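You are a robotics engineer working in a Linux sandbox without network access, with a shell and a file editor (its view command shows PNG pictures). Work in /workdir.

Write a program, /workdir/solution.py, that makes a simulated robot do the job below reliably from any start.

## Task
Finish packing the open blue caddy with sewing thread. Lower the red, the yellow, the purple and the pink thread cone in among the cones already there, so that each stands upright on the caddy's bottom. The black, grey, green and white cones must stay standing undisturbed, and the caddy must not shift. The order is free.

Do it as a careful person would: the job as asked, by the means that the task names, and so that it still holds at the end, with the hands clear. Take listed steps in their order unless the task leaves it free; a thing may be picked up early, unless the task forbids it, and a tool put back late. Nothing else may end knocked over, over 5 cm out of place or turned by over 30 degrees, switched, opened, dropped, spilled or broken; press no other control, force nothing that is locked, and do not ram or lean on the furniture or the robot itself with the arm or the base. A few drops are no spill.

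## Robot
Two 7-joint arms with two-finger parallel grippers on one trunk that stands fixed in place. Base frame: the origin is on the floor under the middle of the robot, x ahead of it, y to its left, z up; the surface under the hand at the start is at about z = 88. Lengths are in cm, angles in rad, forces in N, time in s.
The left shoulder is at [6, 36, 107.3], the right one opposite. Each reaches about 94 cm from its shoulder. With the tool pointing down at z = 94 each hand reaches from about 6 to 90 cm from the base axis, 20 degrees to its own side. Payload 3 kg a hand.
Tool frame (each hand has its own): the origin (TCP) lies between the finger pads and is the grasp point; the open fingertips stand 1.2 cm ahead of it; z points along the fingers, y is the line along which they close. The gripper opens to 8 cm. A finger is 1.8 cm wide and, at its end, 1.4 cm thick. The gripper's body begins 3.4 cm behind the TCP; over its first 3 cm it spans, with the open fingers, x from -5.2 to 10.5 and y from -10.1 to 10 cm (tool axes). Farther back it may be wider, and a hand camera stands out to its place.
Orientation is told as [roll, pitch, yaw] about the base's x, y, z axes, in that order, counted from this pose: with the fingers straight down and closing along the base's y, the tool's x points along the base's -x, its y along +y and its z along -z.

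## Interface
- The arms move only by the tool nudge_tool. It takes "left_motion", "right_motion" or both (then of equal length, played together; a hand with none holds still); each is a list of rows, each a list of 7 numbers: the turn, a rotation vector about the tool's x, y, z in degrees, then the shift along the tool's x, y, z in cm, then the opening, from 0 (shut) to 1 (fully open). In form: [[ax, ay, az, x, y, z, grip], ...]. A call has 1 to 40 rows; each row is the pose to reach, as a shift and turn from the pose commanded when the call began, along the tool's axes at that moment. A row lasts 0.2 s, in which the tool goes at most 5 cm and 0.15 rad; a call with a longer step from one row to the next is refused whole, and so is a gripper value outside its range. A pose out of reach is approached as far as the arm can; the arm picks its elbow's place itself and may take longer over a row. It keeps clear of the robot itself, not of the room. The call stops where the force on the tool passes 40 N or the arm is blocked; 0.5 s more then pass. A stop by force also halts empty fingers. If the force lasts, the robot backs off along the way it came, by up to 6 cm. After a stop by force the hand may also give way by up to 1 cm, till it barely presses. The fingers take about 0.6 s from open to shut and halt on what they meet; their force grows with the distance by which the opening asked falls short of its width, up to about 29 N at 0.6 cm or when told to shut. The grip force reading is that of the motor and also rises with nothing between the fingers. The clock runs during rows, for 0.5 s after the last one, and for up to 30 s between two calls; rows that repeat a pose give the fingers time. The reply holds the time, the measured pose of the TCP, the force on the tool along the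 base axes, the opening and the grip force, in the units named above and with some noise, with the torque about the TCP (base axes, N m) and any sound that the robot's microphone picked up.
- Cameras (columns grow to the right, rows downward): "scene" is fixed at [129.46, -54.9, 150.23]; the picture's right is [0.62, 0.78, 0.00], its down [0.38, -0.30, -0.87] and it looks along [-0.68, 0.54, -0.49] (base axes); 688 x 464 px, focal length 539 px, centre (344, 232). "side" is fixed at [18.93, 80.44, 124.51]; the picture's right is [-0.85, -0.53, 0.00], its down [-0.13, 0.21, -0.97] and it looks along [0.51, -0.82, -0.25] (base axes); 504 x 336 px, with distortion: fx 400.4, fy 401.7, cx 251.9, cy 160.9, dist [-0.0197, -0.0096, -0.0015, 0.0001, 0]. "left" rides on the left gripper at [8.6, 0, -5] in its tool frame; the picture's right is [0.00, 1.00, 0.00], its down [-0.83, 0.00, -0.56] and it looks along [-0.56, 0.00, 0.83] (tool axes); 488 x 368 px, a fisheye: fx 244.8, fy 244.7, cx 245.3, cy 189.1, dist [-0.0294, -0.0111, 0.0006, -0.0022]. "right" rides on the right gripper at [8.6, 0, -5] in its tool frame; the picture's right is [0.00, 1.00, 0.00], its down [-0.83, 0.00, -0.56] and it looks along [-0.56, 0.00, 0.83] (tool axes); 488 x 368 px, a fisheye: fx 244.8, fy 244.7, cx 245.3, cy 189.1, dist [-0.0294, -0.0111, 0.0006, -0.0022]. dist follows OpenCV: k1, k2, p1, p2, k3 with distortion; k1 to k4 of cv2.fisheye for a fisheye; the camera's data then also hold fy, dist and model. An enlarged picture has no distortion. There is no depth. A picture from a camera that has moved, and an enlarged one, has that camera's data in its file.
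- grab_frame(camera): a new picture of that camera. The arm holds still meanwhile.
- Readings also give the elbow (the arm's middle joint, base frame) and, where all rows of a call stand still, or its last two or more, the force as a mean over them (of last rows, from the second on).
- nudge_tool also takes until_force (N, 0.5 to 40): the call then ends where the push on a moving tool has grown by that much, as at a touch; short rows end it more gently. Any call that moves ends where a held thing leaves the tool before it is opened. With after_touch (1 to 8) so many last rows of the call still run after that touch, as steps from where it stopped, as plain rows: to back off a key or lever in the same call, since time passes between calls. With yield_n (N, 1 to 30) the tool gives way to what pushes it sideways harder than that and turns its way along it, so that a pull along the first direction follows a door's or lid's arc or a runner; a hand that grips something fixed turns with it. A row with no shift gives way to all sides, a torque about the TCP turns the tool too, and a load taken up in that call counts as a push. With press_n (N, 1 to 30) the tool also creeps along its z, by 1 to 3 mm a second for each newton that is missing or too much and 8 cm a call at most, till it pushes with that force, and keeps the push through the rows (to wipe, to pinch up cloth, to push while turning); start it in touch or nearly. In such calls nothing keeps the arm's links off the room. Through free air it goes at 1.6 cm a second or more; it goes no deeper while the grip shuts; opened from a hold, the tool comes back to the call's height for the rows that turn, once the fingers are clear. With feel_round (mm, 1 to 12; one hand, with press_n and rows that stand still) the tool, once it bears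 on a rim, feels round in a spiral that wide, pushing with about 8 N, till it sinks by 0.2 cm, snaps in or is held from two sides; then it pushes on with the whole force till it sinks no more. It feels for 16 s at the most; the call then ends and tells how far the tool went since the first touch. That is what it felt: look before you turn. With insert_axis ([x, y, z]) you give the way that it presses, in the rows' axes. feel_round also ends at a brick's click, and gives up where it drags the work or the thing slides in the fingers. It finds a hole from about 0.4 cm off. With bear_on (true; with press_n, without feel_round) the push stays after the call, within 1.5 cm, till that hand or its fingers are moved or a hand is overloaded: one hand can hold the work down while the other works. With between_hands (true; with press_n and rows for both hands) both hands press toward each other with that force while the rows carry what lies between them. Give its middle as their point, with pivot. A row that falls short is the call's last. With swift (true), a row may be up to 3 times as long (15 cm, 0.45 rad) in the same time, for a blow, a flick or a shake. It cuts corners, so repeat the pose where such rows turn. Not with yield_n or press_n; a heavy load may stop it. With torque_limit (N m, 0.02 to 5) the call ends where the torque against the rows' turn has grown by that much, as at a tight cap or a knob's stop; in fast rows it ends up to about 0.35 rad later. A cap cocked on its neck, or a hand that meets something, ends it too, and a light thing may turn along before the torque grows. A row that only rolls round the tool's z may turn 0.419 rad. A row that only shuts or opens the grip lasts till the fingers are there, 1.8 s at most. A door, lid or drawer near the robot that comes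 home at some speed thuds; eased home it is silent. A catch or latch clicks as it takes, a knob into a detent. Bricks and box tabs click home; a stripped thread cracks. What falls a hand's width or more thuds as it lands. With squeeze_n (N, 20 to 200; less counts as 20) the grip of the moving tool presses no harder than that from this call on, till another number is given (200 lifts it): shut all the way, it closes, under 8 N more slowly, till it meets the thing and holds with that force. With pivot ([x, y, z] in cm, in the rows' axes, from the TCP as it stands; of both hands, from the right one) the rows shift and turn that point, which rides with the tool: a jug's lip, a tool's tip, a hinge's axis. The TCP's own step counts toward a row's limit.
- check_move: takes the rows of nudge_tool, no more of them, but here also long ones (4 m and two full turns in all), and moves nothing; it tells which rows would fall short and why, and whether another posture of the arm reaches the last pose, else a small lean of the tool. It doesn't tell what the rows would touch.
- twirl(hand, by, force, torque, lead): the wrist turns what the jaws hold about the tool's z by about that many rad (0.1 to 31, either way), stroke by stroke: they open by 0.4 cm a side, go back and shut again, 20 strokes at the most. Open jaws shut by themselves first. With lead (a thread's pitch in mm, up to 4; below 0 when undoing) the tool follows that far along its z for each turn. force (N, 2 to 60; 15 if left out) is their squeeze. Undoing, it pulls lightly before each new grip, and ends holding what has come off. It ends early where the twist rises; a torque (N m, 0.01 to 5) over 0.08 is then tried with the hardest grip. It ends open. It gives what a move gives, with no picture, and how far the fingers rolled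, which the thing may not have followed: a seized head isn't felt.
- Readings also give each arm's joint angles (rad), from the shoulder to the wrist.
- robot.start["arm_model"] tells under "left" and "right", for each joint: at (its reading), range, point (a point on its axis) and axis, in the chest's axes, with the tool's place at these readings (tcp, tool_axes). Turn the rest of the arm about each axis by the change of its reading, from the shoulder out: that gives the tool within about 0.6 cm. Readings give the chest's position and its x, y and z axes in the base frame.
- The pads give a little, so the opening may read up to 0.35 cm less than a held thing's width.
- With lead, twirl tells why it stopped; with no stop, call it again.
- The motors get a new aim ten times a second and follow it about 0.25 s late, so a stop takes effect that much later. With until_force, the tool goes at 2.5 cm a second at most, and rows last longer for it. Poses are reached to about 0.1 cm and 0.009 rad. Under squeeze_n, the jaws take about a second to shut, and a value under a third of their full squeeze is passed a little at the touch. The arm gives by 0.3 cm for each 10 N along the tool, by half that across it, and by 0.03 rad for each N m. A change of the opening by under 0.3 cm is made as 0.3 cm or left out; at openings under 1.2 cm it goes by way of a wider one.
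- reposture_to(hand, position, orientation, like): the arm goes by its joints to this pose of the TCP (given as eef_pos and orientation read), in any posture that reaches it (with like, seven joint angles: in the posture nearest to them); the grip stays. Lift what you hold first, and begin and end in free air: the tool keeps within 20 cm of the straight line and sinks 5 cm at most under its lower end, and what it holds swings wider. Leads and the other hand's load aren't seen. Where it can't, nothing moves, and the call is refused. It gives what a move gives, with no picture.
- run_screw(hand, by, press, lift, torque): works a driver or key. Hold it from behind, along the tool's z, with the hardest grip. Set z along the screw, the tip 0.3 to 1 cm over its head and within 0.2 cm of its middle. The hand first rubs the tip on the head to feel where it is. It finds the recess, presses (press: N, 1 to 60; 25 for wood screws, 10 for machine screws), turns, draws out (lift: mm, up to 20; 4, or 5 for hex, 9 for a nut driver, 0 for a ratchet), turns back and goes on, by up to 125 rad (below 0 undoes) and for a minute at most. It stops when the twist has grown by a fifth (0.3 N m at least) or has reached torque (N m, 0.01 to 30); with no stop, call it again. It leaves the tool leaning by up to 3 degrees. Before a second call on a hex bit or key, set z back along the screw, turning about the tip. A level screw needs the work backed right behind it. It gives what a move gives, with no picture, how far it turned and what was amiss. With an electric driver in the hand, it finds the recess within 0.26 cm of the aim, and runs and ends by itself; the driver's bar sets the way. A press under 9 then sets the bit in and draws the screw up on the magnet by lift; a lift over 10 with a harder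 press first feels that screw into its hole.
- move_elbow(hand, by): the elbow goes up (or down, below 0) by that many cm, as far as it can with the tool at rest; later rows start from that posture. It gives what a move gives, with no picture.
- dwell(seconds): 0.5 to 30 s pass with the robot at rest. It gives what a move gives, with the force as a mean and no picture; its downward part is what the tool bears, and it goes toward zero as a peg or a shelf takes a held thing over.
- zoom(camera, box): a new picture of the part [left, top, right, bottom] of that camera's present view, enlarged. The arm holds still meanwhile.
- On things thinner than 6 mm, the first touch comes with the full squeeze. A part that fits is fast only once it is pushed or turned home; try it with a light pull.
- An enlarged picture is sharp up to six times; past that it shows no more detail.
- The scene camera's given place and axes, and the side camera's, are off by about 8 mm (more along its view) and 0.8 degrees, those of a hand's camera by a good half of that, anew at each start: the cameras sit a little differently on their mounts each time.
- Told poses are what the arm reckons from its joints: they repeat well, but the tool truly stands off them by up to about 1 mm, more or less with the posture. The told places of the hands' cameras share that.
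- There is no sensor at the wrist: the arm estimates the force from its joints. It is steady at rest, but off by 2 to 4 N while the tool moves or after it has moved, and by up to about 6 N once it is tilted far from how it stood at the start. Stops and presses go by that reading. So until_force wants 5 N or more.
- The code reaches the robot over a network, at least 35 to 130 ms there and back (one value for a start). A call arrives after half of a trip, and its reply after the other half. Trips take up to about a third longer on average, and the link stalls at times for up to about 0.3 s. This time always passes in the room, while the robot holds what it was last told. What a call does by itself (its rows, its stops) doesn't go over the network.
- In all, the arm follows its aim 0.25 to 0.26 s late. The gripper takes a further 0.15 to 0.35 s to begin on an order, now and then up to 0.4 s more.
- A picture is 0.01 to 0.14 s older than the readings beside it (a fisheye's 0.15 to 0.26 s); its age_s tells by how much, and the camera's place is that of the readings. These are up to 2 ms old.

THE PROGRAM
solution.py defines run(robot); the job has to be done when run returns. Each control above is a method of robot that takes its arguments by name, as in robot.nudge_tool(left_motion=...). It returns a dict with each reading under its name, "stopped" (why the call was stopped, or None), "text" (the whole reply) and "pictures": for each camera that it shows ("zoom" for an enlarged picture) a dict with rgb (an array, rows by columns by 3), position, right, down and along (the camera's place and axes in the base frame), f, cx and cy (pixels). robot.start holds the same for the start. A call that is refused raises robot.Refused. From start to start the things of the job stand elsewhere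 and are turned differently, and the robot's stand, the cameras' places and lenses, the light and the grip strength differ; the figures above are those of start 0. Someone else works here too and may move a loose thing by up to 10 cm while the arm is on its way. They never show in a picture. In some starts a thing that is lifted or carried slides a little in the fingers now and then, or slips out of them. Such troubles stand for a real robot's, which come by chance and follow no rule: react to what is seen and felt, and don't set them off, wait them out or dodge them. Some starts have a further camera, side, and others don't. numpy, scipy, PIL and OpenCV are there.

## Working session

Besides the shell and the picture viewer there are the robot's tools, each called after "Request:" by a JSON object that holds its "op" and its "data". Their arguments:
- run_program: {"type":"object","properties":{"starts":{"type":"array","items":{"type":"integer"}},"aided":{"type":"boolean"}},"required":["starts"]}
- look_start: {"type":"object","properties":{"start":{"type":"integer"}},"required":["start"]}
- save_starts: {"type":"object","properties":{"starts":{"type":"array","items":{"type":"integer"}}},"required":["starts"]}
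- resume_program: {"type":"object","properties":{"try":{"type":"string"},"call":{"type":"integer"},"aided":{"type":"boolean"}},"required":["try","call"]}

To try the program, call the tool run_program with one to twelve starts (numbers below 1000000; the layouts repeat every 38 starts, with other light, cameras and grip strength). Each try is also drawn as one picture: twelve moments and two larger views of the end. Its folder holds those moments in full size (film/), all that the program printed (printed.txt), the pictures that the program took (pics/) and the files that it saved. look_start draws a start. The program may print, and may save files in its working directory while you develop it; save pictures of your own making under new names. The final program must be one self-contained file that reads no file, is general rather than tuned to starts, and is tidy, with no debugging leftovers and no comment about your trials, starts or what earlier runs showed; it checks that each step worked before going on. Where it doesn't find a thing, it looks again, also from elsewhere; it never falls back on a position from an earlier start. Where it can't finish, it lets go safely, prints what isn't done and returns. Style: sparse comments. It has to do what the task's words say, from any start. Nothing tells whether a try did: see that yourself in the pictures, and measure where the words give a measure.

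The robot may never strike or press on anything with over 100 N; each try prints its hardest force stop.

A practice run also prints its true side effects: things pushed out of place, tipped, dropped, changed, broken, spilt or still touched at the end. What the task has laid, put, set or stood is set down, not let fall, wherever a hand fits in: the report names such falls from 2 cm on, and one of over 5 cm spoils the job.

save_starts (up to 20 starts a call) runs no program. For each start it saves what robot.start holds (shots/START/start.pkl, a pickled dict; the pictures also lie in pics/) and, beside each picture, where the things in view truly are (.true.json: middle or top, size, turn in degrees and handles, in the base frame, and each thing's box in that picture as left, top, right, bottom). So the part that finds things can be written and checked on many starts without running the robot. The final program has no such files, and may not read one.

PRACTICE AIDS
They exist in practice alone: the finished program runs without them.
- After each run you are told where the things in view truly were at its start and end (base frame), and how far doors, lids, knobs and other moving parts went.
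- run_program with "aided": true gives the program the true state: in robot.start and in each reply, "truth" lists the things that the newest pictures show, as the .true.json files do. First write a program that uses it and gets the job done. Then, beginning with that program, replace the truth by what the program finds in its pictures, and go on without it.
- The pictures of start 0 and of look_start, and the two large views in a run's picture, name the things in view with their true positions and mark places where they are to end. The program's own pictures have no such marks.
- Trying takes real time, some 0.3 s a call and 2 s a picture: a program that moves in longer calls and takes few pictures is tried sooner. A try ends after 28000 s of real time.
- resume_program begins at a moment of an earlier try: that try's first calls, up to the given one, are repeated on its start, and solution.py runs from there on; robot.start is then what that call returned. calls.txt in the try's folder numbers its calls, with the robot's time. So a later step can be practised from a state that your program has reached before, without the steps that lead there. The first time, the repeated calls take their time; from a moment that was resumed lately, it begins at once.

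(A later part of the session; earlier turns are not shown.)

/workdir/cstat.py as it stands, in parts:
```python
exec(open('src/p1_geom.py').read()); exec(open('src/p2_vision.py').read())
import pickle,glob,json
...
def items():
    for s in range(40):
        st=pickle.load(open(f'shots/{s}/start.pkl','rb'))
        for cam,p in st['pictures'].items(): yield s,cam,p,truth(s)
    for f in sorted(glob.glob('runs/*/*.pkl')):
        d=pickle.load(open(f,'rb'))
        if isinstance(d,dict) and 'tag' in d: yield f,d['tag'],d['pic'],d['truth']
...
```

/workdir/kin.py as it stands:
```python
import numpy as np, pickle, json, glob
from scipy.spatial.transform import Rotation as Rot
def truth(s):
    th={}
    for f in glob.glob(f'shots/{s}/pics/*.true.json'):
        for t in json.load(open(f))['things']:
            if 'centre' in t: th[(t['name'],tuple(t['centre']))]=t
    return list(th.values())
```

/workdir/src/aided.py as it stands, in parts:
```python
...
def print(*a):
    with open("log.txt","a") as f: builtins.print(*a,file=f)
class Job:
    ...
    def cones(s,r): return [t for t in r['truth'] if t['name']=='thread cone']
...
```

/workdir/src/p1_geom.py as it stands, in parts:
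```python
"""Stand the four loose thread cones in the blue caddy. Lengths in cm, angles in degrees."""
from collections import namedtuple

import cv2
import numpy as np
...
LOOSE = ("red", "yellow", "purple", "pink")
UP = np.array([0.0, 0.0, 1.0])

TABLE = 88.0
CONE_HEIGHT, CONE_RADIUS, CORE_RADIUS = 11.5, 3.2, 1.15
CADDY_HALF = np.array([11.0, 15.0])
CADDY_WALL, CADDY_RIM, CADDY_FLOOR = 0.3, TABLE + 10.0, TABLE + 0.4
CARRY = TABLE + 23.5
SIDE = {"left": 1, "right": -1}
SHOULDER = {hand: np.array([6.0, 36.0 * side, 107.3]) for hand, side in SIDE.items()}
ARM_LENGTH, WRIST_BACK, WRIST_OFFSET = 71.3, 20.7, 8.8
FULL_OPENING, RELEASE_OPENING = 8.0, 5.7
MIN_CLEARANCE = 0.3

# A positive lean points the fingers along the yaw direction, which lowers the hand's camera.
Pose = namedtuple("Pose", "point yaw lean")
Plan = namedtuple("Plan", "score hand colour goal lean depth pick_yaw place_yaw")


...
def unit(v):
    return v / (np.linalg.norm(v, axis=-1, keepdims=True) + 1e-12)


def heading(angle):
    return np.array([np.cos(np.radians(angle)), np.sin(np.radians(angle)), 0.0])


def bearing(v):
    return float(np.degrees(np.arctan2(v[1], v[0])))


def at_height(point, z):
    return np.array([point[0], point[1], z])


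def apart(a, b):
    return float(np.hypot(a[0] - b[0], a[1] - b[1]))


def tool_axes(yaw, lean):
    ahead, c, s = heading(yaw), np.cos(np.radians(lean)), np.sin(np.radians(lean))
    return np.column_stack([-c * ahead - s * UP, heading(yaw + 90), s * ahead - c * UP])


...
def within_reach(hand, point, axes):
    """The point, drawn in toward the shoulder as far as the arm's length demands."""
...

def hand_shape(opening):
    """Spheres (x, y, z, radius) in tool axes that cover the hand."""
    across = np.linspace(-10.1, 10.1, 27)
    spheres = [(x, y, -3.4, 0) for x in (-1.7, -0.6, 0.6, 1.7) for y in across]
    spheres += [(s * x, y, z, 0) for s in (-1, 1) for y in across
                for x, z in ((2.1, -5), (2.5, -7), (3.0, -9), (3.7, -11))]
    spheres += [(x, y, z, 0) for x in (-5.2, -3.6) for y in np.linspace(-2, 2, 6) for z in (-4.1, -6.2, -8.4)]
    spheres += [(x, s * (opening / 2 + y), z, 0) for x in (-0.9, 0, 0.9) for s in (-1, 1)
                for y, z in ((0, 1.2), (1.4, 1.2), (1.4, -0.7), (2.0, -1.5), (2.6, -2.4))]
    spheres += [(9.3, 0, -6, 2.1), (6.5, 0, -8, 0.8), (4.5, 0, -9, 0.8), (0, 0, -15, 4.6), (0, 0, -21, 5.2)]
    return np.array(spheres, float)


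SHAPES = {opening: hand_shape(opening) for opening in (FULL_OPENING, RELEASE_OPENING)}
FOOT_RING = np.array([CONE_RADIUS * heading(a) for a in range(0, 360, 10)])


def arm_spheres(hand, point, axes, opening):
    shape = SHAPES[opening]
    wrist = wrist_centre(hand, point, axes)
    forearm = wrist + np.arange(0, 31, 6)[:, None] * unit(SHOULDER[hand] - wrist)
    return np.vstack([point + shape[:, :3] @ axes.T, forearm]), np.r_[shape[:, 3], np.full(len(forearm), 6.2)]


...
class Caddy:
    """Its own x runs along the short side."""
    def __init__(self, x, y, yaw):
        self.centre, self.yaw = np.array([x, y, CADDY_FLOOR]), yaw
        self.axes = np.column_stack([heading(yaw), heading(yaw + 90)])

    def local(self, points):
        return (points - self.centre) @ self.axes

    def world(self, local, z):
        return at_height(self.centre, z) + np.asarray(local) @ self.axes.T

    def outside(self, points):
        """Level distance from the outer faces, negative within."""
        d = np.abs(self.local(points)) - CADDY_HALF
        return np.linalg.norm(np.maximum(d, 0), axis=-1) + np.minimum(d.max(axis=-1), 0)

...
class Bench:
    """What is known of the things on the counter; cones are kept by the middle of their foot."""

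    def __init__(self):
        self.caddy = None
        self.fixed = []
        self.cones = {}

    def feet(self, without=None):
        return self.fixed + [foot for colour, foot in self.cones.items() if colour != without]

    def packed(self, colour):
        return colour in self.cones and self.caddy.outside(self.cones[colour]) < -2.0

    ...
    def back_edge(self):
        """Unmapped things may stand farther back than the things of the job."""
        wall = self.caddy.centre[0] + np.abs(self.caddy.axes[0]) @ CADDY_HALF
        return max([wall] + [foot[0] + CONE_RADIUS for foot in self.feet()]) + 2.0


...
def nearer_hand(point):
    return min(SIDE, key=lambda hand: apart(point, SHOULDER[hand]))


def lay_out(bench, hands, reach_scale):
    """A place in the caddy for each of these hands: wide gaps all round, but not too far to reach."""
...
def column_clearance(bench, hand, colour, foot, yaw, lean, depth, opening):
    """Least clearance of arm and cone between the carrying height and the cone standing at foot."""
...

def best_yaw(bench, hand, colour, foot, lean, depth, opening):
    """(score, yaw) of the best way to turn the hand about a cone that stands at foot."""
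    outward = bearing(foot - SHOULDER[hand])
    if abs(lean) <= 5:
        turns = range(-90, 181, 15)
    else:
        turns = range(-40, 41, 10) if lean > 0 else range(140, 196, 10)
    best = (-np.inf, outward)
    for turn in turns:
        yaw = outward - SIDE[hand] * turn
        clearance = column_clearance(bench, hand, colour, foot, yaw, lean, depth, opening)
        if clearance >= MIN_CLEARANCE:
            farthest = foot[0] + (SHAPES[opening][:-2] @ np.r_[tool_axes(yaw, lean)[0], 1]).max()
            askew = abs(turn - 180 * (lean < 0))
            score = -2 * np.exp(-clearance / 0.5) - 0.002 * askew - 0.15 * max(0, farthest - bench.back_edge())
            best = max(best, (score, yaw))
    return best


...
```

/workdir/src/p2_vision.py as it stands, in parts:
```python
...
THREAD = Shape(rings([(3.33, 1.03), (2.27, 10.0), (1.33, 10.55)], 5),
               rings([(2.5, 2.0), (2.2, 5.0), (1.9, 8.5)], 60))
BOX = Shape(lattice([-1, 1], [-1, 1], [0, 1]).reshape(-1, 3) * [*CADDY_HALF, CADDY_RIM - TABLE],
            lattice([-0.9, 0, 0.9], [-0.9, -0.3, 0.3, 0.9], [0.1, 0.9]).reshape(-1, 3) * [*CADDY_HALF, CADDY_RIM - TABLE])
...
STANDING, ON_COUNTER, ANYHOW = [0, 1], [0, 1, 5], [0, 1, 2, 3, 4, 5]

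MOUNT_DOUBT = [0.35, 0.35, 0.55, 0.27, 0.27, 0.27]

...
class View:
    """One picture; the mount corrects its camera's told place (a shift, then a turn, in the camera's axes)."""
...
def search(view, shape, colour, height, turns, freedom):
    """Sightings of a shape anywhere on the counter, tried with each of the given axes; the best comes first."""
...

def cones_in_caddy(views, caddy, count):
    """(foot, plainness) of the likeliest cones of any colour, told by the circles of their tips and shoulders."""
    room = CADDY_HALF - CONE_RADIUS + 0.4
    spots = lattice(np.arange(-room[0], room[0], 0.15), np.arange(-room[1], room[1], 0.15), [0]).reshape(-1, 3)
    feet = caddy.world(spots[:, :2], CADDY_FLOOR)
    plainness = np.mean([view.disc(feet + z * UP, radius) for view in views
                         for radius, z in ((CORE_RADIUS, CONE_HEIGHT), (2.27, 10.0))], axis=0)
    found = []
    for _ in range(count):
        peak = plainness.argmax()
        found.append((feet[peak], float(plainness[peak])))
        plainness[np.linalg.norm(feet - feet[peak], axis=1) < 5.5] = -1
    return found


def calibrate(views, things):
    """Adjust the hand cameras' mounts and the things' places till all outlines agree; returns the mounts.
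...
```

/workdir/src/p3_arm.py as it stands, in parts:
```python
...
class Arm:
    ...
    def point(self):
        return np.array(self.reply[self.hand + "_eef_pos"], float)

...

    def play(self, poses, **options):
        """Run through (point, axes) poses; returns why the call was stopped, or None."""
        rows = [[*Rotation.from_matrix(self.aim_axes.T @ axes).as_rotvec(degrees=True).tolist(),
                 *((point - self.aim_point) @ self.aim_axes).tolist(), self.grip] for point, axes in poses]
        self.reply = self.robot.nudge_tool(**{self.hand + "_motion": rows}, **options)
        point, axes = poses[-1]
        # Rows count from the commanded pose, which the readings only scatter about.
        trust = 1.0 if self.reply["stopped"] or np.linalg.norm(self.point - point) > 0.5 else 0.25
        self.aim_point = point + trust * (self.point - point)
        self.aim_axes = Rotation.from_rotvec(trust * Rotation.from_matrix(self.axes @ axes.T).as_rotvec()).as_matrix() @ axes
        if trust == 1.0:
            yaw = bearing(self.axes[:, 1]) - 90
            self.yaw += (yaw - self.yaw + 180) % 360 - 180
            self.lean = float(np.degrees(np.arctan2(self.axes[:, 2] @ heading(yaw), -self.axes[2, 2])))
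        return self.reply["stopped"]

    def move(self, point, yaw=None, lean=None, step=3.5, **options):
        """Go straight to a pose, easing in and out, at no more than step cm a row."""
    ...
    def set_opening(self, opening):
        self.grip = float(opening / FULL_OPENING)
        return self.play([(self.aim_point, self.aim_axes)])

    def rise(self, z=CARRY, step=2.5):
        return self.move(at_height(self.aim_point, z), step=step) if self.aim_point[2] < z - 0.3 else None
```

```bash
cd /workdir && python3 - <<'E'
s=open('src/p1_geom.py').read()
s=s.replace('from collections import namedtuple\n','from collections import namedtuple\nfrom functools import lru_cache\n')
s=s.replace('''FULL_OPENING, RELEASE_OPENING = 8.0, 5.7
''','''FULL_OPENING, NARROW_OPENING, RELEASE_OPENING = 8.0, 6.6, 5.7
''')
s=s.replace('''# A positive lean points the fingers along the yaw direction, which lowers the hand's camera.
Pose = namedtuple("Pose", "point yaw lean")
Plan = namedtuple("Plan", "score hand colour goal lean depth pick_yaw place_yaw")
''','''# A positive lean points the fingers along the yaw direction, which lowers the hand's camera.
Plan = namedtuple("Plan", "score hand colour goal lean depth pick place", defaults=(None,) * 4)
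Stance = namedtuple("Stance", "score yaw opening")
''')
s=s.replace('''def tool_axes(yaw, lean):''','''def turned(angle):
    return np.column_stack([heading(angle), heading(angle + 90), UP])


def tool_axes(yaw, lean):''')
s=s.replace('def hand_shape(opening):','@lru_cache\ndef hand_shape(opening):')
s=s.replace('SHAPES = {opening: hand_shape(opening) for opening in (FULL_OPENING, RELEASE_OPENING)}\n','')
s=s.replace('shape = SHAPES[opening]','shape = hand_shape(opening)')
s=s.replace('''def arm_spheres(''','''def hand_extent(axes, direction):
    """How far the open hand stands out from its grasp point in a direction."""
    shape = hand_shape(FULL_OPENING)[:-2]
    return float((shape @ np.r_[direction @ axes, 1]).max())


def arm_spheres(''')
s=s.replace("self.axes = np.column_stack([heading(yaw), heading(yaw + 90)])","self.axes = turned(yaw)[:, :2]")
s=s.replace('''    def __init__(self):
        self.caddy = None
        self.fixed = []
        self.cones = {}
''','''    def __init__(self, caddy, fixed, cones):
        self.caddy, self.fixed, self.cones = caddy, fixed, cones

    def after(self, colour, foot):
        return Bench(self.caddy, self.fixed, {**self.cones, colour: foot})
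''')
a=s.index('def best_yaw(')
s=s[:a]+'''def best_stance(bench, hand, colour, foot, lean, depth, openings):
    """The best way to turn and open the hand about a cone that stands at foot, or None."""
    outward = bearing(foot - SHOULDER[hand])
    if abs(lean) <= 5:
        turns = range(-90, 181, 15)
    else:
        turns = range(-40, 41, 10) if lean > 0 else range(140, 196, 10)
    stances = []
    for turn in turns:
        yaw = outward - SIDE[hand] * turn
        overhang = foot[0] + hand_extent(tool_axes(yaw, lean), heading(0)) - bench.back_edge()
        own = -0.002 * abs(turn - 180 * (lean < 0)) - 0.15 * max(0, overhang)
        for opening in openings:
            clearance = column_clearance(bench, hand, colour, foot, yaw, lean, depth, opening)
            if clearance >= MIN_CLEARANCE:
                stances.append(Stance(own - 2 * np.exp(-clearance / 0.5) - 0.15 * (openings[0] - opening), yaw, opening))
            if not -1 < clearance < 1.2:
                break
    return max(stances, default=None)


def plan_move(bench, hand, colour, goal, banned):
    """The best single grasp that takes a cone to the goal. The lean stays, so the cone stays upright."""
    best = Plan(-5.0, hand, colour, goal)
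    for lean in sorted(range(-50, 56, 5), key=abs):
        for depth in (2.4, 1.8):
            own = 0.5 * depth - 0.012 * abs(lean) - 0.15 * (lean < 0)
            if own < best.score or (hand, colour, lean) in banned:
                continue
            place = best_stance(bench, hand, colour, goal, lean, depth, (NARROW_OPENING, RELEASE_OPENING))
            pick = place and best_stance(bench, hand, colour, bench.cones[colour], lean, depth,
                                         (FULL_OPENING, NARROW_OPENING))
            if pick and own + pick.score + place.score > best.score:
                best = Plan(own + pick.score + place.score, hand, colour, goal, lean, depth, pick, place)
    return best


def total_score(plans):
    return sum(plan.score - max(0, -plan.score) for plan in plans)


def plan_filling(bench, todo, places, banned):
    """The best moves that fill the (hand, place) pairs in their order."""
    if not places:
        return []
    hand, goal = places[0]
    return max(([plan_move(bench, hand, colour, goal, banned)]
                + plan_filling(bench.after(colour, goal), [other for other in todo if other != colour], places[1:], banned)
                for colour in todo if nearer_hand(bench.cones[colour]) == hand), key=total_score)


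def plan_next(bench, todo, banned):
    """The first move of the best way to finish. The caddy is filled from the far end."""
    hands = [nearer_hand(bench.cones[colour]) for colour in todo]
    ways = []
    for reach_scale in (95, 93, 91):
        places = sorted(zip(hands, lay_out(bench, hands, reach_scale)), key=lambda pair: -apart(pair[1], SHOULDER[pair[0]]))
        ways.append(plan_filling(bench, todo, places, banned))
        if min(plan.score for plan in ways[-1]) > -0.2:
            break
    return max(ways, key=total_score)[0]
'''
open('src/p1_geom.py','w').write(s)
E
cat > tplan.py <<'E'
import time,sys
exec(open('src/p1_geom.py').read())
from kin import truth
mode=sys.argv[1]
for s in ([int(a) for a in sys.argv[2:]] or range(38)):
    T=truth(s); cones=[t['centre'] for t in T if t['name']=='thread cone']
    fixed=[at_height(c,CADDY_FLOOR) for c in cones if c[2]>94]; c=np.mean(fixed,0)
    loose=sorted([at_height(c,TABLE) for c in cones if c[2]<94],key=lambda p:-p[1])
    b=Bench(Caddy(c[0],c[1],0),fixed,dict(zip('ABCD',loose)))
    if mode=='j':
        rng=np.random.default_rng()
        for k in 'ABCD':
            for _ in range(50):
                p=b.cones[k]+rng.uniform(4,10)*heading(rng.uniform(0,360))
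                if 45<p[0]<99 and b.caddy.outside(p)>4 and min(apart(p,f) for f in b.feet(k))>7.5: b.cones[k]=p; break
    t=time.time(); out=[]
    todo=list(b.cones)
    while todo:
        p=plan_next(b,todo,set())
        if p.pick is None: out.append(f'RELAY {b.cones[p.colour][:2].round()} spot {b.caddy.local(p.goal).round(1)}')
        else:
            c1=column_clearance(b,p.hand,p.colour,b.cones[p.colour],p.pick.yaw,p.lean,p.depth,p.pick.opening); c2=column_clearance(b,p.hand,p.colour,p.goal,p.place.yaw,p.lean,p.depth,p.place.opening)
            out.append(f'{p.hand[0]}{b.caddy.local(p.goal).round().astype(int)} l{p.lean}{"*"*(p.depth<2)} {min(c1,1.5):.1f}{"n"*(p.pick.opening<8)}/{c2:.1f}{"n"*(p.place.opening<6)}')
        b.cones[p.colour]=p.goal+np.r_[np.random.normal(0,.15,2),0]; todo.remove(p.colour)
    print(s,round(b.caddy.centre[0]),f'{time.time()-t:.0f}s',' | '.join(out),flush=True)
E
export OMP_NUM_THREADS=1 OPENBLAS_NUM_THREADS=1; (python3 tplan.py n $(seq 0 18) > /tmp/a1 & python3 tplan.py n $(seq 19 37) > /tmp/a2; wait); cat /tmp/a1 /tmp/a2
```

```text
0 62 9s r[6 0] l0 1.5/1.5 | l[0 6] l0 1.5/1.7 | l[-6  0] l25 1.5/1.2n | r[ 0 -6] l0 1.5/1.0
1 68 11s r[6 0] l40* 1.5/1.2 | l[0 6] l0 1.5/1.7 | r[ 0 -6] l0 1.5/1.0 | l[-6  0] l25 1.5/1.0n
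2 84 13s l[6 0] l40 1.5/1.1 | r[ 0 -6] l-20 1.5/1.5 | l[0 6] l10 1.5/1.1 | r[-6  0] l10 1.5/1.0
3 80 22s r[6 0] l25 1.3/0.9 | l[-6  0] l10 1.5/0.8n | r[0 6] l10 1.5/1.5 | r[ 0 -6] l0 1.4/1.5
4 81 12s r[6 0] l25 1.5/0.8 | l[0 6] l10 1.5/1.5 | r[ 0 -6] l5 1.5/1.0 | l[-6  0] l5 1.5/0.9
5 85 11s r[5 0] l40 1.5/1.3 | l[0 6] l-20 1.5/1.2 | r[ 0 -6] l15 1.5/0.8 | l[-6  0] l20 1.5/1.3n
6 75 10s r[6 0] l10 1.5/1.4 | l[0 6] l0 1.5/1.5 | l[-6  0] l5 1.5/1.4 | r[ 0 -6] l0 1.5/1.0
7 84 17s l[6 0] l40 1.5/1.2 | r[ 0 -6] l-20 1.5/1.5 | l[0 6] l10 0.9/1.1 | r[-6  0] l10 1.5/0.9
8 75 9s l[0 6] l10 1.5/1.5 | l[-6  0] l5 1.5/1.1 | r[6 0] l0 1.5/1.5 | r[ 0 -6] l15 1.5/0.8
9 73 7s l[6 0] l10 1.5/1.3 | r[ 0 -6] l0 1.5/1.7 | r[-6  0] l5 1.5/1.5 | l[0 6] l0 1.5/1.0
10 85 9s r[5 0] l40 1.5/1.3 | l[0 6] l-20 1.5/1.2 | r[ 0 -6] l15 1.5/0.8 | l[-6  0] l25 1.5/1.2n
11 79 9s r[6 0] l15 1.5/0.9 | l[0 6] l10 1.5/1.5 | l[-6  0] l10 1.4/1.0 | r[ 0 -6] l0 1.5/1.5
12 79 10s r[6 0] l15 1.5/1.2n | l[0 6] l10 1.5/1.3 | l[-6  0] l20 1.5/1.1n | r[ 0 -6] l0 1.5/1.5
13 80 11s r[6 0] l15 1.5/1.0 | l[0 6] l-20 1.5/1.5 | l[-6  0] l35* 1.5/0.8 | r[ 0 -6] l0 1.5/1.5
14 84 11s r[5 0] l40 1.5/1.1 | l[0 6] l-20 1.5/1.5 | r[ 0 -6] l10 1.5/1.0 | l[-6  0] l20 1.5/1.3n
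15 64 7s r[6 0] l30 1.5/0.8 | l[0 6] l0 1.5/1.7 | l[-6  0] l15 1.5/1.3n | r[ 0 -6] l0 1.5/1.3
16 83 8s r[6 0] l25 1.5/0.9 | l[0 6] l-20 1.5/1.3 | l[-6  0] l20 1.5/1.2n | r[ 0 -6] l10 1.5/1.1
17 75 8s r[6 0] l10 1.5/1.3 | l[0 6] l0 1.5/1.5 | r[ 0 -6] l0 1.5/1.2 | l[-6  0] l15 1.5/0.9
18 75 10s l[0 6] l-20 1.5/1.5 | l[-6  0] l15 1.5/1.3n | r[6 0] l30 1.5/0.7n | r[ 0 -6] l0 1.5/1.0
19 66 6s r[6 0] l0 1.5/1.3 | l[0 6] l0 1.5/1.6 | r[ 0 -6] l0 1.5/1.0 | l[-6  0] l0 1.5/1.0
20 69 9s r[6 0] l0 1.5/1.1 | l[0 6] l0 1.5/1.7 | r[ 0 -6] l0 1.5/1.0 | l[-6  0] l10 1.5/1.0
21 82 13s r[6 0] l25 1.5/0.9 | l[0 6] l-20 1.5/1.5 | l[-6  0] l15 1.5/0.8 | r[ 0 -6] l10 1.5/1.1
22 68 8s l[6 0] l15 1.5/1.1 | r[ 0 -6] l0 1.5/1.7 | r[-6  0] l0 1.5/1.0 | l[0 6] l0 1.5/1.0
23 75 11s l[0 6] l5 1.5/1.5 | r[6 0] l20 1.5/1.0 | l[-6  0] l0 1.5/1.0 | r[ 0 -6] l0 1.5/1.5
24 79 10s r[6 0] l15 1.5/0.9 | l[0 6] l10 1.5/1.5 | l[-6  0] l5 1.5/0.9 | r[ 0 -6] l0 1.5/1.5
25 83 10s r[6 0] l45 1.5/1.2 | l[0 6] l-15 1.5/1.4 | r[ 0 -6] l10 1.5/1.2 | l[-6  0] l10 1.5/1.2n
26 67 7s r[6 0] l0 1.5/1.2 | l[0 6] l0 1.5/1.6 | r[ 0 -6] l0 1.5/1.0 | l[-6  0] l0 1.5/1.0
27 83 13s r[6 0] l45 1.5/1.2 | l[0 6] l-15 1.5/1.3 | r[ 0 -6] l10 1.5/1.1 | l[-6  0] l30 1.5/0.7
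28 82 45s l[5 0] l30 1.5/1.2 | r[ 0 -6] l-15 1.5/1.2 | l[0 6] l10 1.5/1.1 | r[-6  0] l50* 1.5/0.8
29 75 14s l[0 6] l10 1.5/1.3 | l[-6  0] l10 1.5/1.0 | r[6 0] l0 1.5/1.4 | r[ 0 -6] l15 1.5/0.8
30 81 12s r[6 0] l30 1.5/0.8 | l[0 6] l10 1.5/1.5 | r[ 0 -6] l10 1.5/1.2 | l[-6  0] l5 1.5/0.9
31 85 12s r[5 0] l40 1.5/1.3 | l[0 6] l-20 1.5/1.1 | r[ 0 -6] l15 1.5/0.8 | l[-6  0] l30 1.5/0.9
32 90 40s r[2 0] l-45* 1.5/1.0 | r[ 0 -7] l-35* 1.5/0.4n | l[-7 -3] l30 1.5/0.5n | l[-5  4] l25* 1.5/0.5n
33 75 13s r[6 0] l15 1.5/1.2 | l[0 6] l0 1.5/1.5 | l[-6  0] l20 1.5/1.1n | r[ 0 -6] l0 1.5/1.0
34 67 8s r[6 0] l20 1.5/1.0 | l[0 6] l0 1.5/1.7 | r[ 0 -6] l0 1.5/1.0 | l[-6  0] l20 1.5/1.0
35 84 8s r[5 0] l40 1.5/1.3 | l[0 6] l-20 1.5/1.4 | r[ 0 -6] l15 1.5/0.8 | l[-6  0] l20 1.5/1.2n
36 66 9s r[6 0] l0 1.5/1.3 | l[0 6] l0 1.5/1.7 | r[ 0 -6] l5 1.5/1.0 | l[-6  0] l15 1.5/1.3n
37 64 6s r[6 0] l0 1.5/1.4 | l[0 6] l0 1.5/1.6 | r[ 0 -6] l0 1.5/1.5 | l[-6  0] l5 1.5/1.0
```

```bash
cd /workdir && cat > src/p4_job.py <<'E'


# ---------------------------------------------------------------- the job

class Setback(Exception):
    """A step failed with the hand empty; the job goes on from a new look."""


class Impasse(Exception):
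    """The job cannot go on."""


# Poses of the left hand (x, y, yaw, lean), mirrored for the right. The first is where it waits.
LOOKOUTS = [(52, 42, -18, 12), (66, 42, 12, 10), (50, 18, -10, -12), (48, 50, 20, -10), (68, 20, -20, 10)]
LOOKOUT_HEIGHT = TABLE + 36
UPRIGHT = np.eye(3)


class Job:
    def __init__(self, robot):
        self.robot = robot
        self.arms = {hand: Arm(robot, hand) for hand in SIDE}
        self.mounts = {hand: np.zeros(6) for hand in SIDE}
        self.at_work = set(SIDE)
        self.bench = Bench(None, [], {})
        self.banned = set()

    # ------------------------------------------------------------ getting about

    def look(self, arm):
        return View(self.robot.grab_frame(camera=arm.hand)["pictures"][arm.hand], self.mounts[arm.hand])

    def go_to_lookout(self, arm, x, y, yaw, lean):
        arm.rise()
        arm.move(np.array([x, SIDE[arm.hand] * y, LOOKOUT_HEIGHT]), SIDE[arm.hand] * yaw, lean)

    def park(self, but=None):
        for hand in sorted(self.at_work - {but}):
            self.go_to_lookout(self.arms[hand], *LOOKOUTS[0])
        self.at_work &= {but}

    def take_turn(self, hand):
        """The hand's arm, raised and open, with the other one out of its way."""
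        self.park(but=hand)
        self.at_work.add(hand)
        arm = self.arms[hand]
        arm.rise()
        if arm.grip < 1:
            arm.set_opening(FULL_OPENING)
        return arm

    def look_at(self, hand, spot, turn=165, lean=-30, back=0):
        """A view of a spot, by default from straight above it."""
        arm = self.take_turn(hand)
        yaw = bearing(spot - SHOULDER[hand]) - SIDE[hand] * turn
        camera = at_height(spot, LOOKOUT_HEIGHT - 2 * (back > 0)) - back * heading(yaw)
        arm.move(camera - tool_axes(yaw, lean) @ HAND_CAMERA, yaw, lean)
        return self.look(arm)

    def look_around(self, first):
        """Ever new views of the counter, beginning with the given hand's side."""
        for hand in sorted(SIDE, key=lambda hand: hand != first):
            for lookout in LOOKOUTS:
                arm = self.take_turn(hand)
                self.go_to_lookout(arm, *lookout)
                yield self.look(arm)
        for camera in ("scene", "side"):
            if camera in self.robot.start["pictures"]:
                yield View(self.robot.grab_frame(camera=camera)["pictures"][camera])

    # ------------------------------------------------------------ finding things

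    def survey(self):
        self.park()
        views = [(hand, self.look(self.take_turn(hand))) for hand in SIDE for _ in [self.park()]]
        box = self.find_caddy([view for _, view in views])
        overhead = []
        for hand in SIDE:
            views += [(hand, self.look_at(hand, box.origin, turn, 0, 14)) for turn in (0, 85)]
            overhead.append(self.look_at(hand, box.origin))
            views.append((hand, overhead[-1]))
        things = {"blue": box}
        for colour in LOOSE:
            sightings = [(seen.match / np.linalg.norm(seen.origin - view.position), seen)
                         for _, view in views for seen in standing_cones(view, colour)]
            if sightings:
                things[colour] = max(sightings, key=lambda pair: pair[0])[1]
        self.mounts = calibrate(views, things)
        box = things.pop("blue")
        self.bench.caddy = Caddy(*box.origin[:2], bearing(box.axes[:, 0]))
        self.bench.cones = {colour: thing.origin for colour, thing in things.items()}
        self.bench.fixed = self.find_fixed(overhead)
        for colour in LOOSE:
            if colour not in self.bench.cones:
                self.find_cone(colour, self.look_around("left"))

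    def find_caddy(self, views):
        turns = [turned(angle) for angle in range(0, 180, 30)]
        for view in chain(views, self.look_around("left")):
            for seen in search(view, BOX, "blue", TABLE, turns, ON_COUNTER)[:1]:
                if seen.match < 0.25 or max(apart(seen.origin, shoulder) for shoulder in SHOULDER.values()) > 105:
                    continue
                above = self.look_at(nearer_hand(seen.origin), seen.origin)
                for box in search(above, BOX, "blue", TABLE, turns, ON_COUNTER)[:1]:
                    free = fit(above, BOX, "blue", box.origin, box.axes, ANYHOW)
                    if free.match > 0.65 and abs(free.origin[2] - TABLE) < 3:
                        return box
        raise Impasse("the caddy was not found")

    def find_fixed(self, views):
        caddy = self.bench.caddy
        others = (self.look_at(hand, caddy.centre, 140, -25) for hand in SIDE)
        for choice in chain([views], ([view] for view in chain(views, others))):
            found = cones_in_caddy(choice, caddy, FIXED_COUNT)
            if min(plainness for _, plainness in found) > PLAIN:
                return [foot for foot, _ in found]
        raise Impasse("the cones in the caddy were not found")

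    def find_cone(self, colour, views):
        for view in views:
            for seen in standing_cones(view, colour):
                if all(apart(seen.origin, foot) > 4 for foot in self.bench.feet(without=colour)):
                    inside = self.bench.caddy.outside(seen.origin) < 0
                    self.bench.cones[colour] = at_height(seen.origin, CADDY_FLOOR if inside else TABLE)
                    return True
        self.bench.cones.pop(colour, None)
        return False

    def find_again(self, hand, colour):
        last = self.bench.cones[colour]

        def views():
            yield self.look_at(hand, last)
            yield from self.look_around(hand)

        self.find_cone(colour, views())

    def inspect(self, hand):
        """Look into the caddy; returns the loose cones that stand upright in it, and notes just where."""
        bench = self.bench
        view = self.look_at(hand, bench.caddy.centre)
        box = fit(view, BOX, "blue", at_height(bench.caddy.centre, TABLE), turned(bench.caddy.yaw), ON_COUNTER, 1.0)
        pictured = Caddy(*box.origin[:2], bearing(box.axes[:, 0])) if box.match > 0.5 else bench.caddy
        standing = []
        for colour in filter(bench.packed, LOOSE):
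            seen = fit(view, THREAD, colour, bench.cones[colour], UPRIGHT, STANDING, 1.5)
            tips = [foot for foot, plainness in cones_in_caddy([view], pictured, FIXED_COUNT + len(LOOSE))
                    if plainness > PLAIN and apart(foot, seen.origin) < 0.7]
            if seen.match > 0.5 and tips:
                bench.cones[colour] = bench.caddy.world(pictured.local(seen.origin), CADDY_FLOOR)
                standing.append(colour)
        return standing

    # ------------------------------------------------------------ moving a cone

    def grasp(self, arm, plan):
        """Come down round the cone in stages, with a look after each, and shut the fingers."""
        foot, yaw = self.bench.cones[plan.colour], plan.pick.yaw
        grasp_height = foot[2] + CONE_HEIGHT - plan.depth
        clear = CADDY_FLOOR + CONE_HEIGHT + 1.0 + hand_extent(tool_axes(yaw, plan.lean), -UP)
        if arm.move(at_height(foot, CARRY + 1), yaw, plan.lean) or not arm.reaches(plan, foot):
            self.banned.add((plan.hand, plan.colour, plan.lean))
            raise Setback("the arm cannot take that posture")
        if plan.pick.opening < FULL_OPENING:
            arm.set_opening(plan.pick.opening)
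        for height in np.linspace(clear, grasp_height, 4):
            if arm.move(at_height(foot, height), step=2, until_force=10 if height == clear else 8):
                raise Setback("the hand met something on its way down")
            seen = fit(self.look(arm), THREAD, plan.colour, foot, UPRIGHT, STANDING, 1.5)
            if seen.match < 0.45 or apart(seen.origin, foot) > 0.9:
                raise Setback("the cone is not where it was")
            foot = self.bench.cones[plan.colour] = seen.origin
        arm.move(at_height(foot, grasp_height), step=0.5)
        arm.set_opening(0)
        if not 3.6 < arm.opening < 5.6:
            arm.set_opening(plan.pick.opening)
            raise Setback("the fingers did not close on the thread")

    def carry(self, arm, plan, point, yaw=None, **options):
        stopped = arm.move(point, yaw, **options)
        if "left the tool" in (stopped or "") or not 1.8 < arm.opening < 5.7:
            self.bench.cones[plan.colour] = at_height(arm.point, TABLE)
            arm.set_opening(max(arm.opening, RELEASE_OPENING))
            self.robot.dwell(seconds=1.5)
            raise Setback("the cone slipped out")
        return stopped

    def hang(self, arm, plan):
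        """Where the held cone would stand, from the grasp point, and by how much it is tilted."""
        drop = (CONE_HEIGHT - plan.depth) * UP
        seen = fit(self.look(arm), THREAD, plan.colour, arm.point - drop, UPRIGHT, ANYHOW[:5], 1.5)
        if seen.match < 0.45:
            return -drop, 0.0
        aside = at_height(seen.origin + 4 * seen.axes[:, 2] - arm.point, 0)
        aside = unit(aside) * max(0, np.linalg.norm(aside) - 0.2)
        return at_height(aside, seen.origin[2] - arm.point[2]), float(np.degrees(np.arccos(seen.axes[2, 2])))

    def set_down(self, arm, plan, goal, stance, most_tilt):
        """Take the held cone over the goal, lower it till it stands and let go. False if it cannot stand there."""
        self.carry(arm, plan, at_height(arm.aim_point, CARRY), step=1.5)
        offset, tilt = self.hang(arm, plan)
        height = max(CARRY, CADDY_FLOOR + CONE_HEIGHT + 2.3 - offset[2])
        if tilt > most_tilt:
            return False
        self.carry(arm, plan, at_height(arm.aim_point, height), step=1.5)
        self.carry(arm, plan, at_height(goal, height), stance.yaw, step=2.5)
        offset, tilt = self.hang(arm, plan)
        rest, opening = goal - offset, arm.opening
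        if tilt > most_tilt:
            return False
        self.carry(arm, plan, at_height(rest, height), step=1)
        for _ in range(3):
            if not self.carry(arm, plan, rest + 2 * UP, step=1, until_force=10):
                break
        for _ in range(3):
            if arm.point[2] > rest[2] + 4:
                break
            self.carry(arm, plan, rest - UP, step=0.25, until_force=6)
            slide = max(0, opening - arm.opening) / TAPER
            if arm.point[2] < rest[2] + slide + 0.7:
                arm.set_opening(stance.opening)
                arm.rise(step=1.5)
                self.bench.cones[plan.colour] = goal
                return True
        return False

    def transfer(self, plan):
        arm = self.take_turn(plan.hand)
        self.grasp(arm, plan)
        if not self.set_down(arm, plan, plan.goal, plan.place, most_tilt=7):
            if not self.set_down(arm, plan, self.bench.cones[plan.colour], plan.pick, most_tilt=180):
                raise Impasse("a cone could not be set down")
            raise Setback("the cone had to be put back")

    # ------------------------------------------------------------ the whole

    def todo(self):
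        return [colour for colour in self.bench.cones if not self.bench.packed(colour)]

    def pack(self):
        self.survey()
        for _ in range(MOST_MOVES):
            if not self.todo():
                break
            plan = plan_next(self.bench, self.todo(), self.banned)
            if not plan.pick:
                raise Impasse("no grasp fits")
            try:
                self.transfer(plan)
                self.done = self.inspect(plan.hand)
                if plan.colour not in self.done:
                    raise Setback("the cone is not seen to stand in the caddy")
            except Setback as setback:
                print(f"{plan.colour}: {setback}; looking for it again")
                self.find_again(plan.hand, plan.colour)
                if self.bench.packed(plan.colour):
                    self.done = self.inspect(plan.hand)

    def stand_clear(self):
        for arm in self.arms.values():
            if arm.grip == 0:
                arm.move(at_height(arm.aim_point, TABLE + 8), step=0.4, until_force=8)
                arm.set_opening(RELEASE_OPENING)
        self.park()


def run(robot):
    job = Job(robot)
    job.done = []
    try:
        job.pack()
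    except (Impasse, robot.Refused) as reason:
        print(f"Stopped: {reason}")
    job.stand_clear()
    left_out = [colour for colour in LOOSE if colour not in job.done]
    print(f"Not packed: {', '.join(left_out)}" if left_out else "All four cones stand in the caddy.")
E
python3 - <<'E'
s=open('/workdir/src/p1_geom.py').read()
s=s.replace("from functools import lru_cache\n","from functools import lru_cache\nfrom itertools import chain\n")
s=s.replace('''UP = np.array''','''FIXED_COUNT = 4
MOST_MOVES = 16
UP = np.array''')
s=s.replace('''CADDY_HALF = np''','''TAPER = 0.2
CADDY_HALF = np''')
s=s.replace('''MIN_CLEARANCE = 0.3''','''HAND_CAMERA = np.array([8.6, 0.0, -5.0])
MIN_CLEARANCE = 0.3''')
open('/workdir/src/p1_geom.py','w').write(s)
s=open('/workdir/src/p2_vision.py').read()
s=s.replace('''def cones_in_caddy(''','''def standing_cones(view, colour):
    return [seen for seen in search(view, THREAD, colour, TABLE, [np.eye(3)], STANDING) if seen.match > 0.6]


def cones_in_caddy(''')
s=s.replace("MOUNT_DOUBT =","PLAIN = 0.38\nMOUNT_DOUBT =")
open('/workdir/src/p2_vision.py','w').write(s)
s=open('/workdir/src/p3_arm.py').read()
a=s.index('        rows = [['); b=s.index('        point, axes = poses[-1]')
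s=s[:a]+'''        self.reply = self.robot.nudge_tool(**self.motion(poses), **options)
'''+s[b:]
s=s.replace('''    def play(self''','''    def motion(self, poses):
        return {self.hand + "_motion": [
            [*Rotation.from_matrix(self.aim_axes.T @ axes).as_rotvec(degrees=True).tolist(),
             *((point - self.aim_point) @ self.aim_axes).tolist(), self.grip] for point, axes in poses]}

    def reaches(self, plan, foot):
        """Whether the joints allow the plan's way from here, above the cone at foot."""
        poses = []
        for spot, stance in ((foot, plan.pick), (plan.goal, plan.place)):
            axes = tool_axes(stance.yaw, plan.lean)
            above = within_reach(self.hand, at_height(spot, CARRY), axes)
            poses += [(above, axes), (spot + (CONE_HEIGHT - plan.depth) * UP, axes), (above, axes)]
        return "fall short" not in self.robot.check_move(**self.motion(poses))["text"]

    def play(self''')
open('/workdir/src/p3_arm.py','w').write(s)
E
cat > src/dev.py <<'E'


# ---- development wrapper
import builtins, pickle, time as _t
def print(*a):
    with open('log.txt','a') as f: builtins.print(*a,file=f)
np.set_printoptions(suppress=True,precision=2,linewidth=200)
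_run=run; _N=[0]
def _wrap(cls,name,after):
    f=getattr(cls,name)
    def g(self,*a,**k):
        r=f(self,*a,**k); after(self,r,*a,**k); return r
    setattr(cls,name,g)
def _cone(reply,p):
    T=[t for t in reply.get('truth',[]) if t['name']=='thread cone']
    if not T: return ''
    t=min(T,key=lambda t:apart(t['centre'],p)); return f"rel{np.array(t['centre'])-p} cone{t['centre']} tilt{t['tilt']}"
def _look(self,arm):
    r=self.robot.grab_frame(camera=arm.hand); _N[0]+=1
    import inspect as I
    tag=I.stack()[1].function+'_'+I.stack()[2].function
    pickle.dump(dict(pic=r['pictures'][arm.hand],truth=r.get('truth',[]),hand=arm.hand,tag=tag,point=arm.point,axes=arm.axes,opening=arm.opening,mount=self.mounts[arm.hand]),open(f"{_N[0]:03d}_{tag.replace('<','').replace('>','')}.pkl",'wb'))
    print(f'   look {_N[0]} {tag}')
    return View(r['pictures'][arm.hand],self.mounts[arm.hand])
Job.look=_look
_wrap(Arm,'play',lambda s,r,poses,**k: print(f"  {s.reply['time']:.1f} {s.hand[0]} tcp{s.point} err{np.linalg.norm(s.point-poses[-1][0]):.2f} y{s.yaw:.0f} l{s.lean:.0f} op{s.opening} f{s.reply[s.hand+'_contact_force']} {_cone(s.reply,s.point) if s.point[2]<116 else ''} {(r or '')[:90]}"))
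_wrap(Job,'hang',lambda s,r,*a: print('   HANG',r[0],round(r[1],1)))
_wrap(Job,'inspect',lambda s,r,*a: print('   INSPECT',r,{c:s.bench.cones[c][:2] for c in r}))
_wrap(Job,'survey',lambda s,r: print('   SURVEY',s.mounts,s.bench.caddy.centre,s.bench.caddy.yaw,s.bench.fixed,s.bench.cones))
_pn=plan_next
def plan_next(*a):
    p=_pn(*a); print('PLAN',p.hand,p.colour,a[0].cones[p.colour],p.goal,f'score{p.score:.2f} lean{p.lean} depth{p.depth}',p.pick and (round(p.pick.yaw),p.pick.opening,round(p.place.yaw),p.place.opening)); return p
_fit=fit
def fit(*a):
    import inspect as I
    r=_fit(*a); c=I.currentframe().f_back.f_code.co_name
    if c in('grasp','hang','inspect','find_caddy'): print(f'   fit {c} {a[2]} {r.origin} moved{apart(r.origin,a[3]):.2f} m{r.match:.2f}')
    return r
def run(robot):
    cm=robot.check_move
    def check(**k):
        r=cm(**k); print('   CHECK',r['text'][:400].replace('\n',' ')); return r
    try: robot.check_move=check
    except Exception as e: print(e)
    _run(robot)
E
cat > mk.sh <<'E'
#!/bin/bash
cd /workdir; cat src/p1_geom.py src/p2_vision.py src/p3_arm.py src/p4_job.py ${@/#/src/} > solution.py; python3 -m py_compile solution.py && wc -l solution.py
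E
chmod +x mk.sh; ./mk.sh dev.py
```

```text
907 solution.py
```

Request:
{"op": "run_program", "data": {"starts": [32], "aided": true}}

```text
start 32: the program ran to its end; ended at 83 s after 26 calls; force stops 0; side effects: none; picture: runs/008_start32/film.png
truly, at the start (base frame, cm): thread cone middle [61.2, 8.4, 93.7], turned -62.0 degrees; room caddy top [90.1, -2.0, 88.3], turned -90.0 degrees; thread cone middle [92.1, 25.6, 93.7], turned 164.0 degrees; thread cone middle [74.5, -30.5, 93.7], turned -127.0 degrees; thread cone middle [93.1, -26.7, 93.7], turned 107.0 degrees; thread cone middle [96.6, 8.5, 94.1], turned 180.0 degrees; thread cone middle [96.6, -12.5, 94.1], turned 180.0 degrees; thread cone middle [83.6, 8.5, 94.1], turned 180.0 degrees; thread cone middle [83.6, -12.5, 94.1], turned 180.0 degrees; laundry list pad middle [73.0, -48.0, 88.4], turned -86.0 degrees
truly, at the end (base frame, cm): thread cone middle [61.2, 8.4, 93.7], turned -62.0 degrees; room caddy top [90.1, -2.0, 88.3], turned -90.0 degrees; thread cone middle [92.1, 25.6, 93.7], turned 164.0 degrees; thread cone middle [74.5, -30.5, 93.7], turned -127.0 degrees; thread cone middle [93.1, -26.7, 93.7], turned 107.0 degrees; thread cone middle [96.6, 8.5, 94.1], turned 180.0 degrees; thread cone middle [96.6, -12.5, 94.1], turned 180.0 degrees; thread cone middle [83.6, 8.5, 94.1], turned 180.0 degrees; thread cone middle [83.6, -12.5, 94.1], turned 180.0 degrees; laundry list pad middle [73.0, -48.0, 88.4], turned -86.0 degrees
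truly, parts that move: bag sealer timer dial turns from -80 (shut) to 80 (open) degrees: -80 at the start, -80 to -80 on the way, -80 at the end
```

```bash
cd /workdir && cat runs/008_start32/log.txt | cut -c1-420; cat runs/008_start32/printed.txt
```

```text
  2.8 l tcp[ 51.97  42.02 123.97] err0.05 y-18 l12 op8.0 f[-0.1, -1.0, 0.1]  
  5.3 r tcp[ 52.03 -41.98 124.02] err0.04 y18 l12 op8.0 f[-0.6, -0.9, 0.0]  
   look 1 survey_g
  6.9 l tcp[ 51.98  41.99 123.99] err0.02 y-18 l12 op8.0 f[0.0, -0.1, 0.4]  
   look 2 survey_g
  11.4 r tcp[ 69.04 -22.83 119.75] err0.06 y102 l-9 op8.0 f[0.6, 0.5, -0.6]  
  15.3 r tcp[ 85.36  -3.94 115.44] err0.10 y186 l-30 op8.0 f[-1.3, 1.4, 0.5] rel[ -1.76  -8.56 -21.34] cone[83.6, -12.5, 94.1] tilt0 
   look 3 look_at_find_caddy
   fit find_caddy blue [90.32 -1.71 88.62] moved0.36 m0.98
  19.7 r tcp[ 68.62 -23.05 119.72] err0.08 y102 l-9 op8.0 f[-0.4, -0.4, -0.3]  
  23.5 r tcp[ 52.01 -41.97 123.88] err0.12 y18 l12 op8.0 f[0.3, -0.6, -0.3]  
  28.0 l tcp[ 72.85   5.93 116.87] err0.13 y-24 l0 op8.0 f[0.3, 0.5, 0.7]  
   look 4 look_at_survey
  31.9 l tcp[ 74.5    9.93 116.96] err0.06 y-109 l0 op8.0 f[-0.4, 1.1, -0.2]  
   look 5 look_at_survey
  35.9 l tcp[ 83.44  -0.24 115.31] err0.08 y-189 l-30 op8.0 f[-0.7, -0.1, 0.3] rel[  0.16   8.74 -21.21] cone[83.6, 8.5, 94.1] tilt0 
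   look 6 look_at_survey
  39.9 l tcp[ 67.73  20.92 119.68] err0.03 y-104 l-9 op8.0 f[0.9, -0.3, 0.9]  
  43.8 l tcp[ 52.06  42.01 123.98] err0.06 y-18 l12 op8.0 f[1.0, 0.2, -0.6]  
  48.1 r tcp[ 74.04  -8.57 117.05] err0.10 y22 l0 op8.0 f[0.7, -0.3, 1.5]  
   look 7 look_at_survey
  52.1 r tcp[ 75.55 -12.81 117.01] err0.10 y107 l0 op8.0 f[1.1, -0.2, -0.1]  
   look 8 look_at_survey
  56.1 r tcp[ 84.81  -2.95 115.43] err0.09 y187 l-30 op8.0 f[-0.5, 1.7, -0.4] rel[ -1.21  -9.55 -21.33] cone[83.6, -12.5, 94.1] tilt0 
   look 9 look_at_survey
   SURVEY {'left': array([ 0.19, -0.22, -0.27,  0.05,  0.14,  0.14]), 'right': array([ 0.27,  0.14,  0.59, -0.21,  0.18, -0.11])} [90.01 -2.03 88.4 ] 0.12606427661345357 [array([ 96.54, -12.57,  88.4 ]), array([ 83.49, -12.6 ,  88.4 ]), array([83.44,  8.4 , 88.4 ]), array([96.49,  8.58, 88.4 ])] {'red': array([61.09,  8.41, 88.  ]), 'yellow': array([92.  , 25.63, 88.  ]), 'purple': array([ 74.42, -30.55,  88.  ]), 'p
PLAN left yellow [92.   25.63 88.  ] [89.88  5.13 88.4 ] score-5.00 leanNone depthNone None
Stopped: no grasp fits
  79.3 r tcp[ 68.41 -22.49 119.67] err0.04 y102 l-9 op8.0 f[-0.1, 0.1, 0.4]  
  83.2 r tcp[ 51.99 -42.   123.99] err0.01 y18 l12 op8.0 f[-0.4, -0.2, 0.1]  
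Not packed: red, yellow, purple, pink
```

```bash
cd /workdir && cat > /tmp/pm.py <<'E'
import sys; sys.path.insert(0,'/workdir')
exec(open('src/p1_geom.py').read())
cad=Caddy(90.1,-2,0); fixed=[cad.world([a,b],CADDY_FLOOR) for a in(-6.5,6.5) for b in(-10.5,10.5)]
b=Bench(cad,fixed,{})
hand=sys.argv[1]
print(hand); print('    ',' '.join(f'{y:9.0f}' for y in np.arange(11,-11.1,-2)))
for x in np.arange(6,-7.1,-1.5):
    row=[]
    for y in np.arange(11,-11.1,-2):
        g=cad.world([x,y],CADDY_FLOOR)
        if min(apart(g,f) for f in fixed)<7: row.append(' '*9); continue
        out=bearing(g-SHOULDER[hand]); best=(-9,0,0)
        for lean in range(-55,61,5):
            turns=range(-40,41,10) if lean>0 else range(140,196,10)
            for depth in(2.4,1.8):
                for t in turns:
                    c=column_clearance(b,hand,'x',g,out-SIDE[hand]*t,lean,depth,5.7)
                    if c==-np.inf: continue
                    best=max(best,(round(min(c,1.5),1),depth,lean))
        row.append(f'{best[0]:4.1f}/{best[2]:3d}{"*" if best[1]<2 else " "}' if best[0]>-9 else '    -    ')
    print(f'{x:4.1f}',' '.join(row),flush=True)
E
export OMP_NUM_THREADS=1; (python3 /tmp/pm.py left > /tmp/a1 & python3 /tmp/pm.py right > /tmp/a2; wait); cat /tmp/a1 /tmp/a2
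```

```text
left
            11         9         7         5         3         1        -1        -3        -5        -7        -9       -11
 6.0                                             -         -         -         -                                            
 4.5                                             -         -         -         -                                            
 3.0                                             -         -         -         -                                            
 1.5                                0.8/-50*  1.0/-50   0.5/ 60*     -         -         -                                  
 0.0                      0.4/-40*  0.7/-40*  1.5/-40*  1.5/-45   1.2/-55*     -         -         -                        
-1.5                                0.7/-30*  1.1/-35*  1.5/-40*  1.3/-45*  1.0/-50* -0.1/-55*                              
-3.0                                          1.1/-30*  1.1/-35   1.2/-35   1.2/-40*                                        
-4.5                                          1.4/-25*  1.5/-25*  1.3/ 30*  1.1/ 40*                                        
-6.0                                          0.8/ 50*  1.1/ 25*  1.1/ 30*  0.9/ 30*                                        
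right
            11         9         7         5         3         1        -1        -3        -5        -7        -9       -11
 6.0                                             -         -         -         -                                            
 4.5                                             -         -         -         -                                            
 3.0                                             -         -      0.5/ 60*  0.8/ 55*                                        
 1.5                                   -     -0.5/ 60*  0.8/ 50*  1.4/-45*  1.5/-40*  1.0/-40                               
 0.0                         -      0.6/ 60*  1.0/ 50   1.2/-40*  1.5/-35*  1.5/-35*  1.1/-35*  0.7/-35*                    
-1.5                                0.7/ 55*  1.2/-40*  1.5/-40*  1.5/-30   1.5/-30*  0.8/-25                               
-3.0                                          1.1/-35   1.1/-30   1.5/-25*  1.5/-25*                                        
-4.5                                          1.1/ 45*  1.5/ 30*  1.5/-20   1.4/-20                                         
-6.0                                          1.0/ 25*  1.1/ 25*  1.2/ 20*  1.0/ 25*                                        
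```

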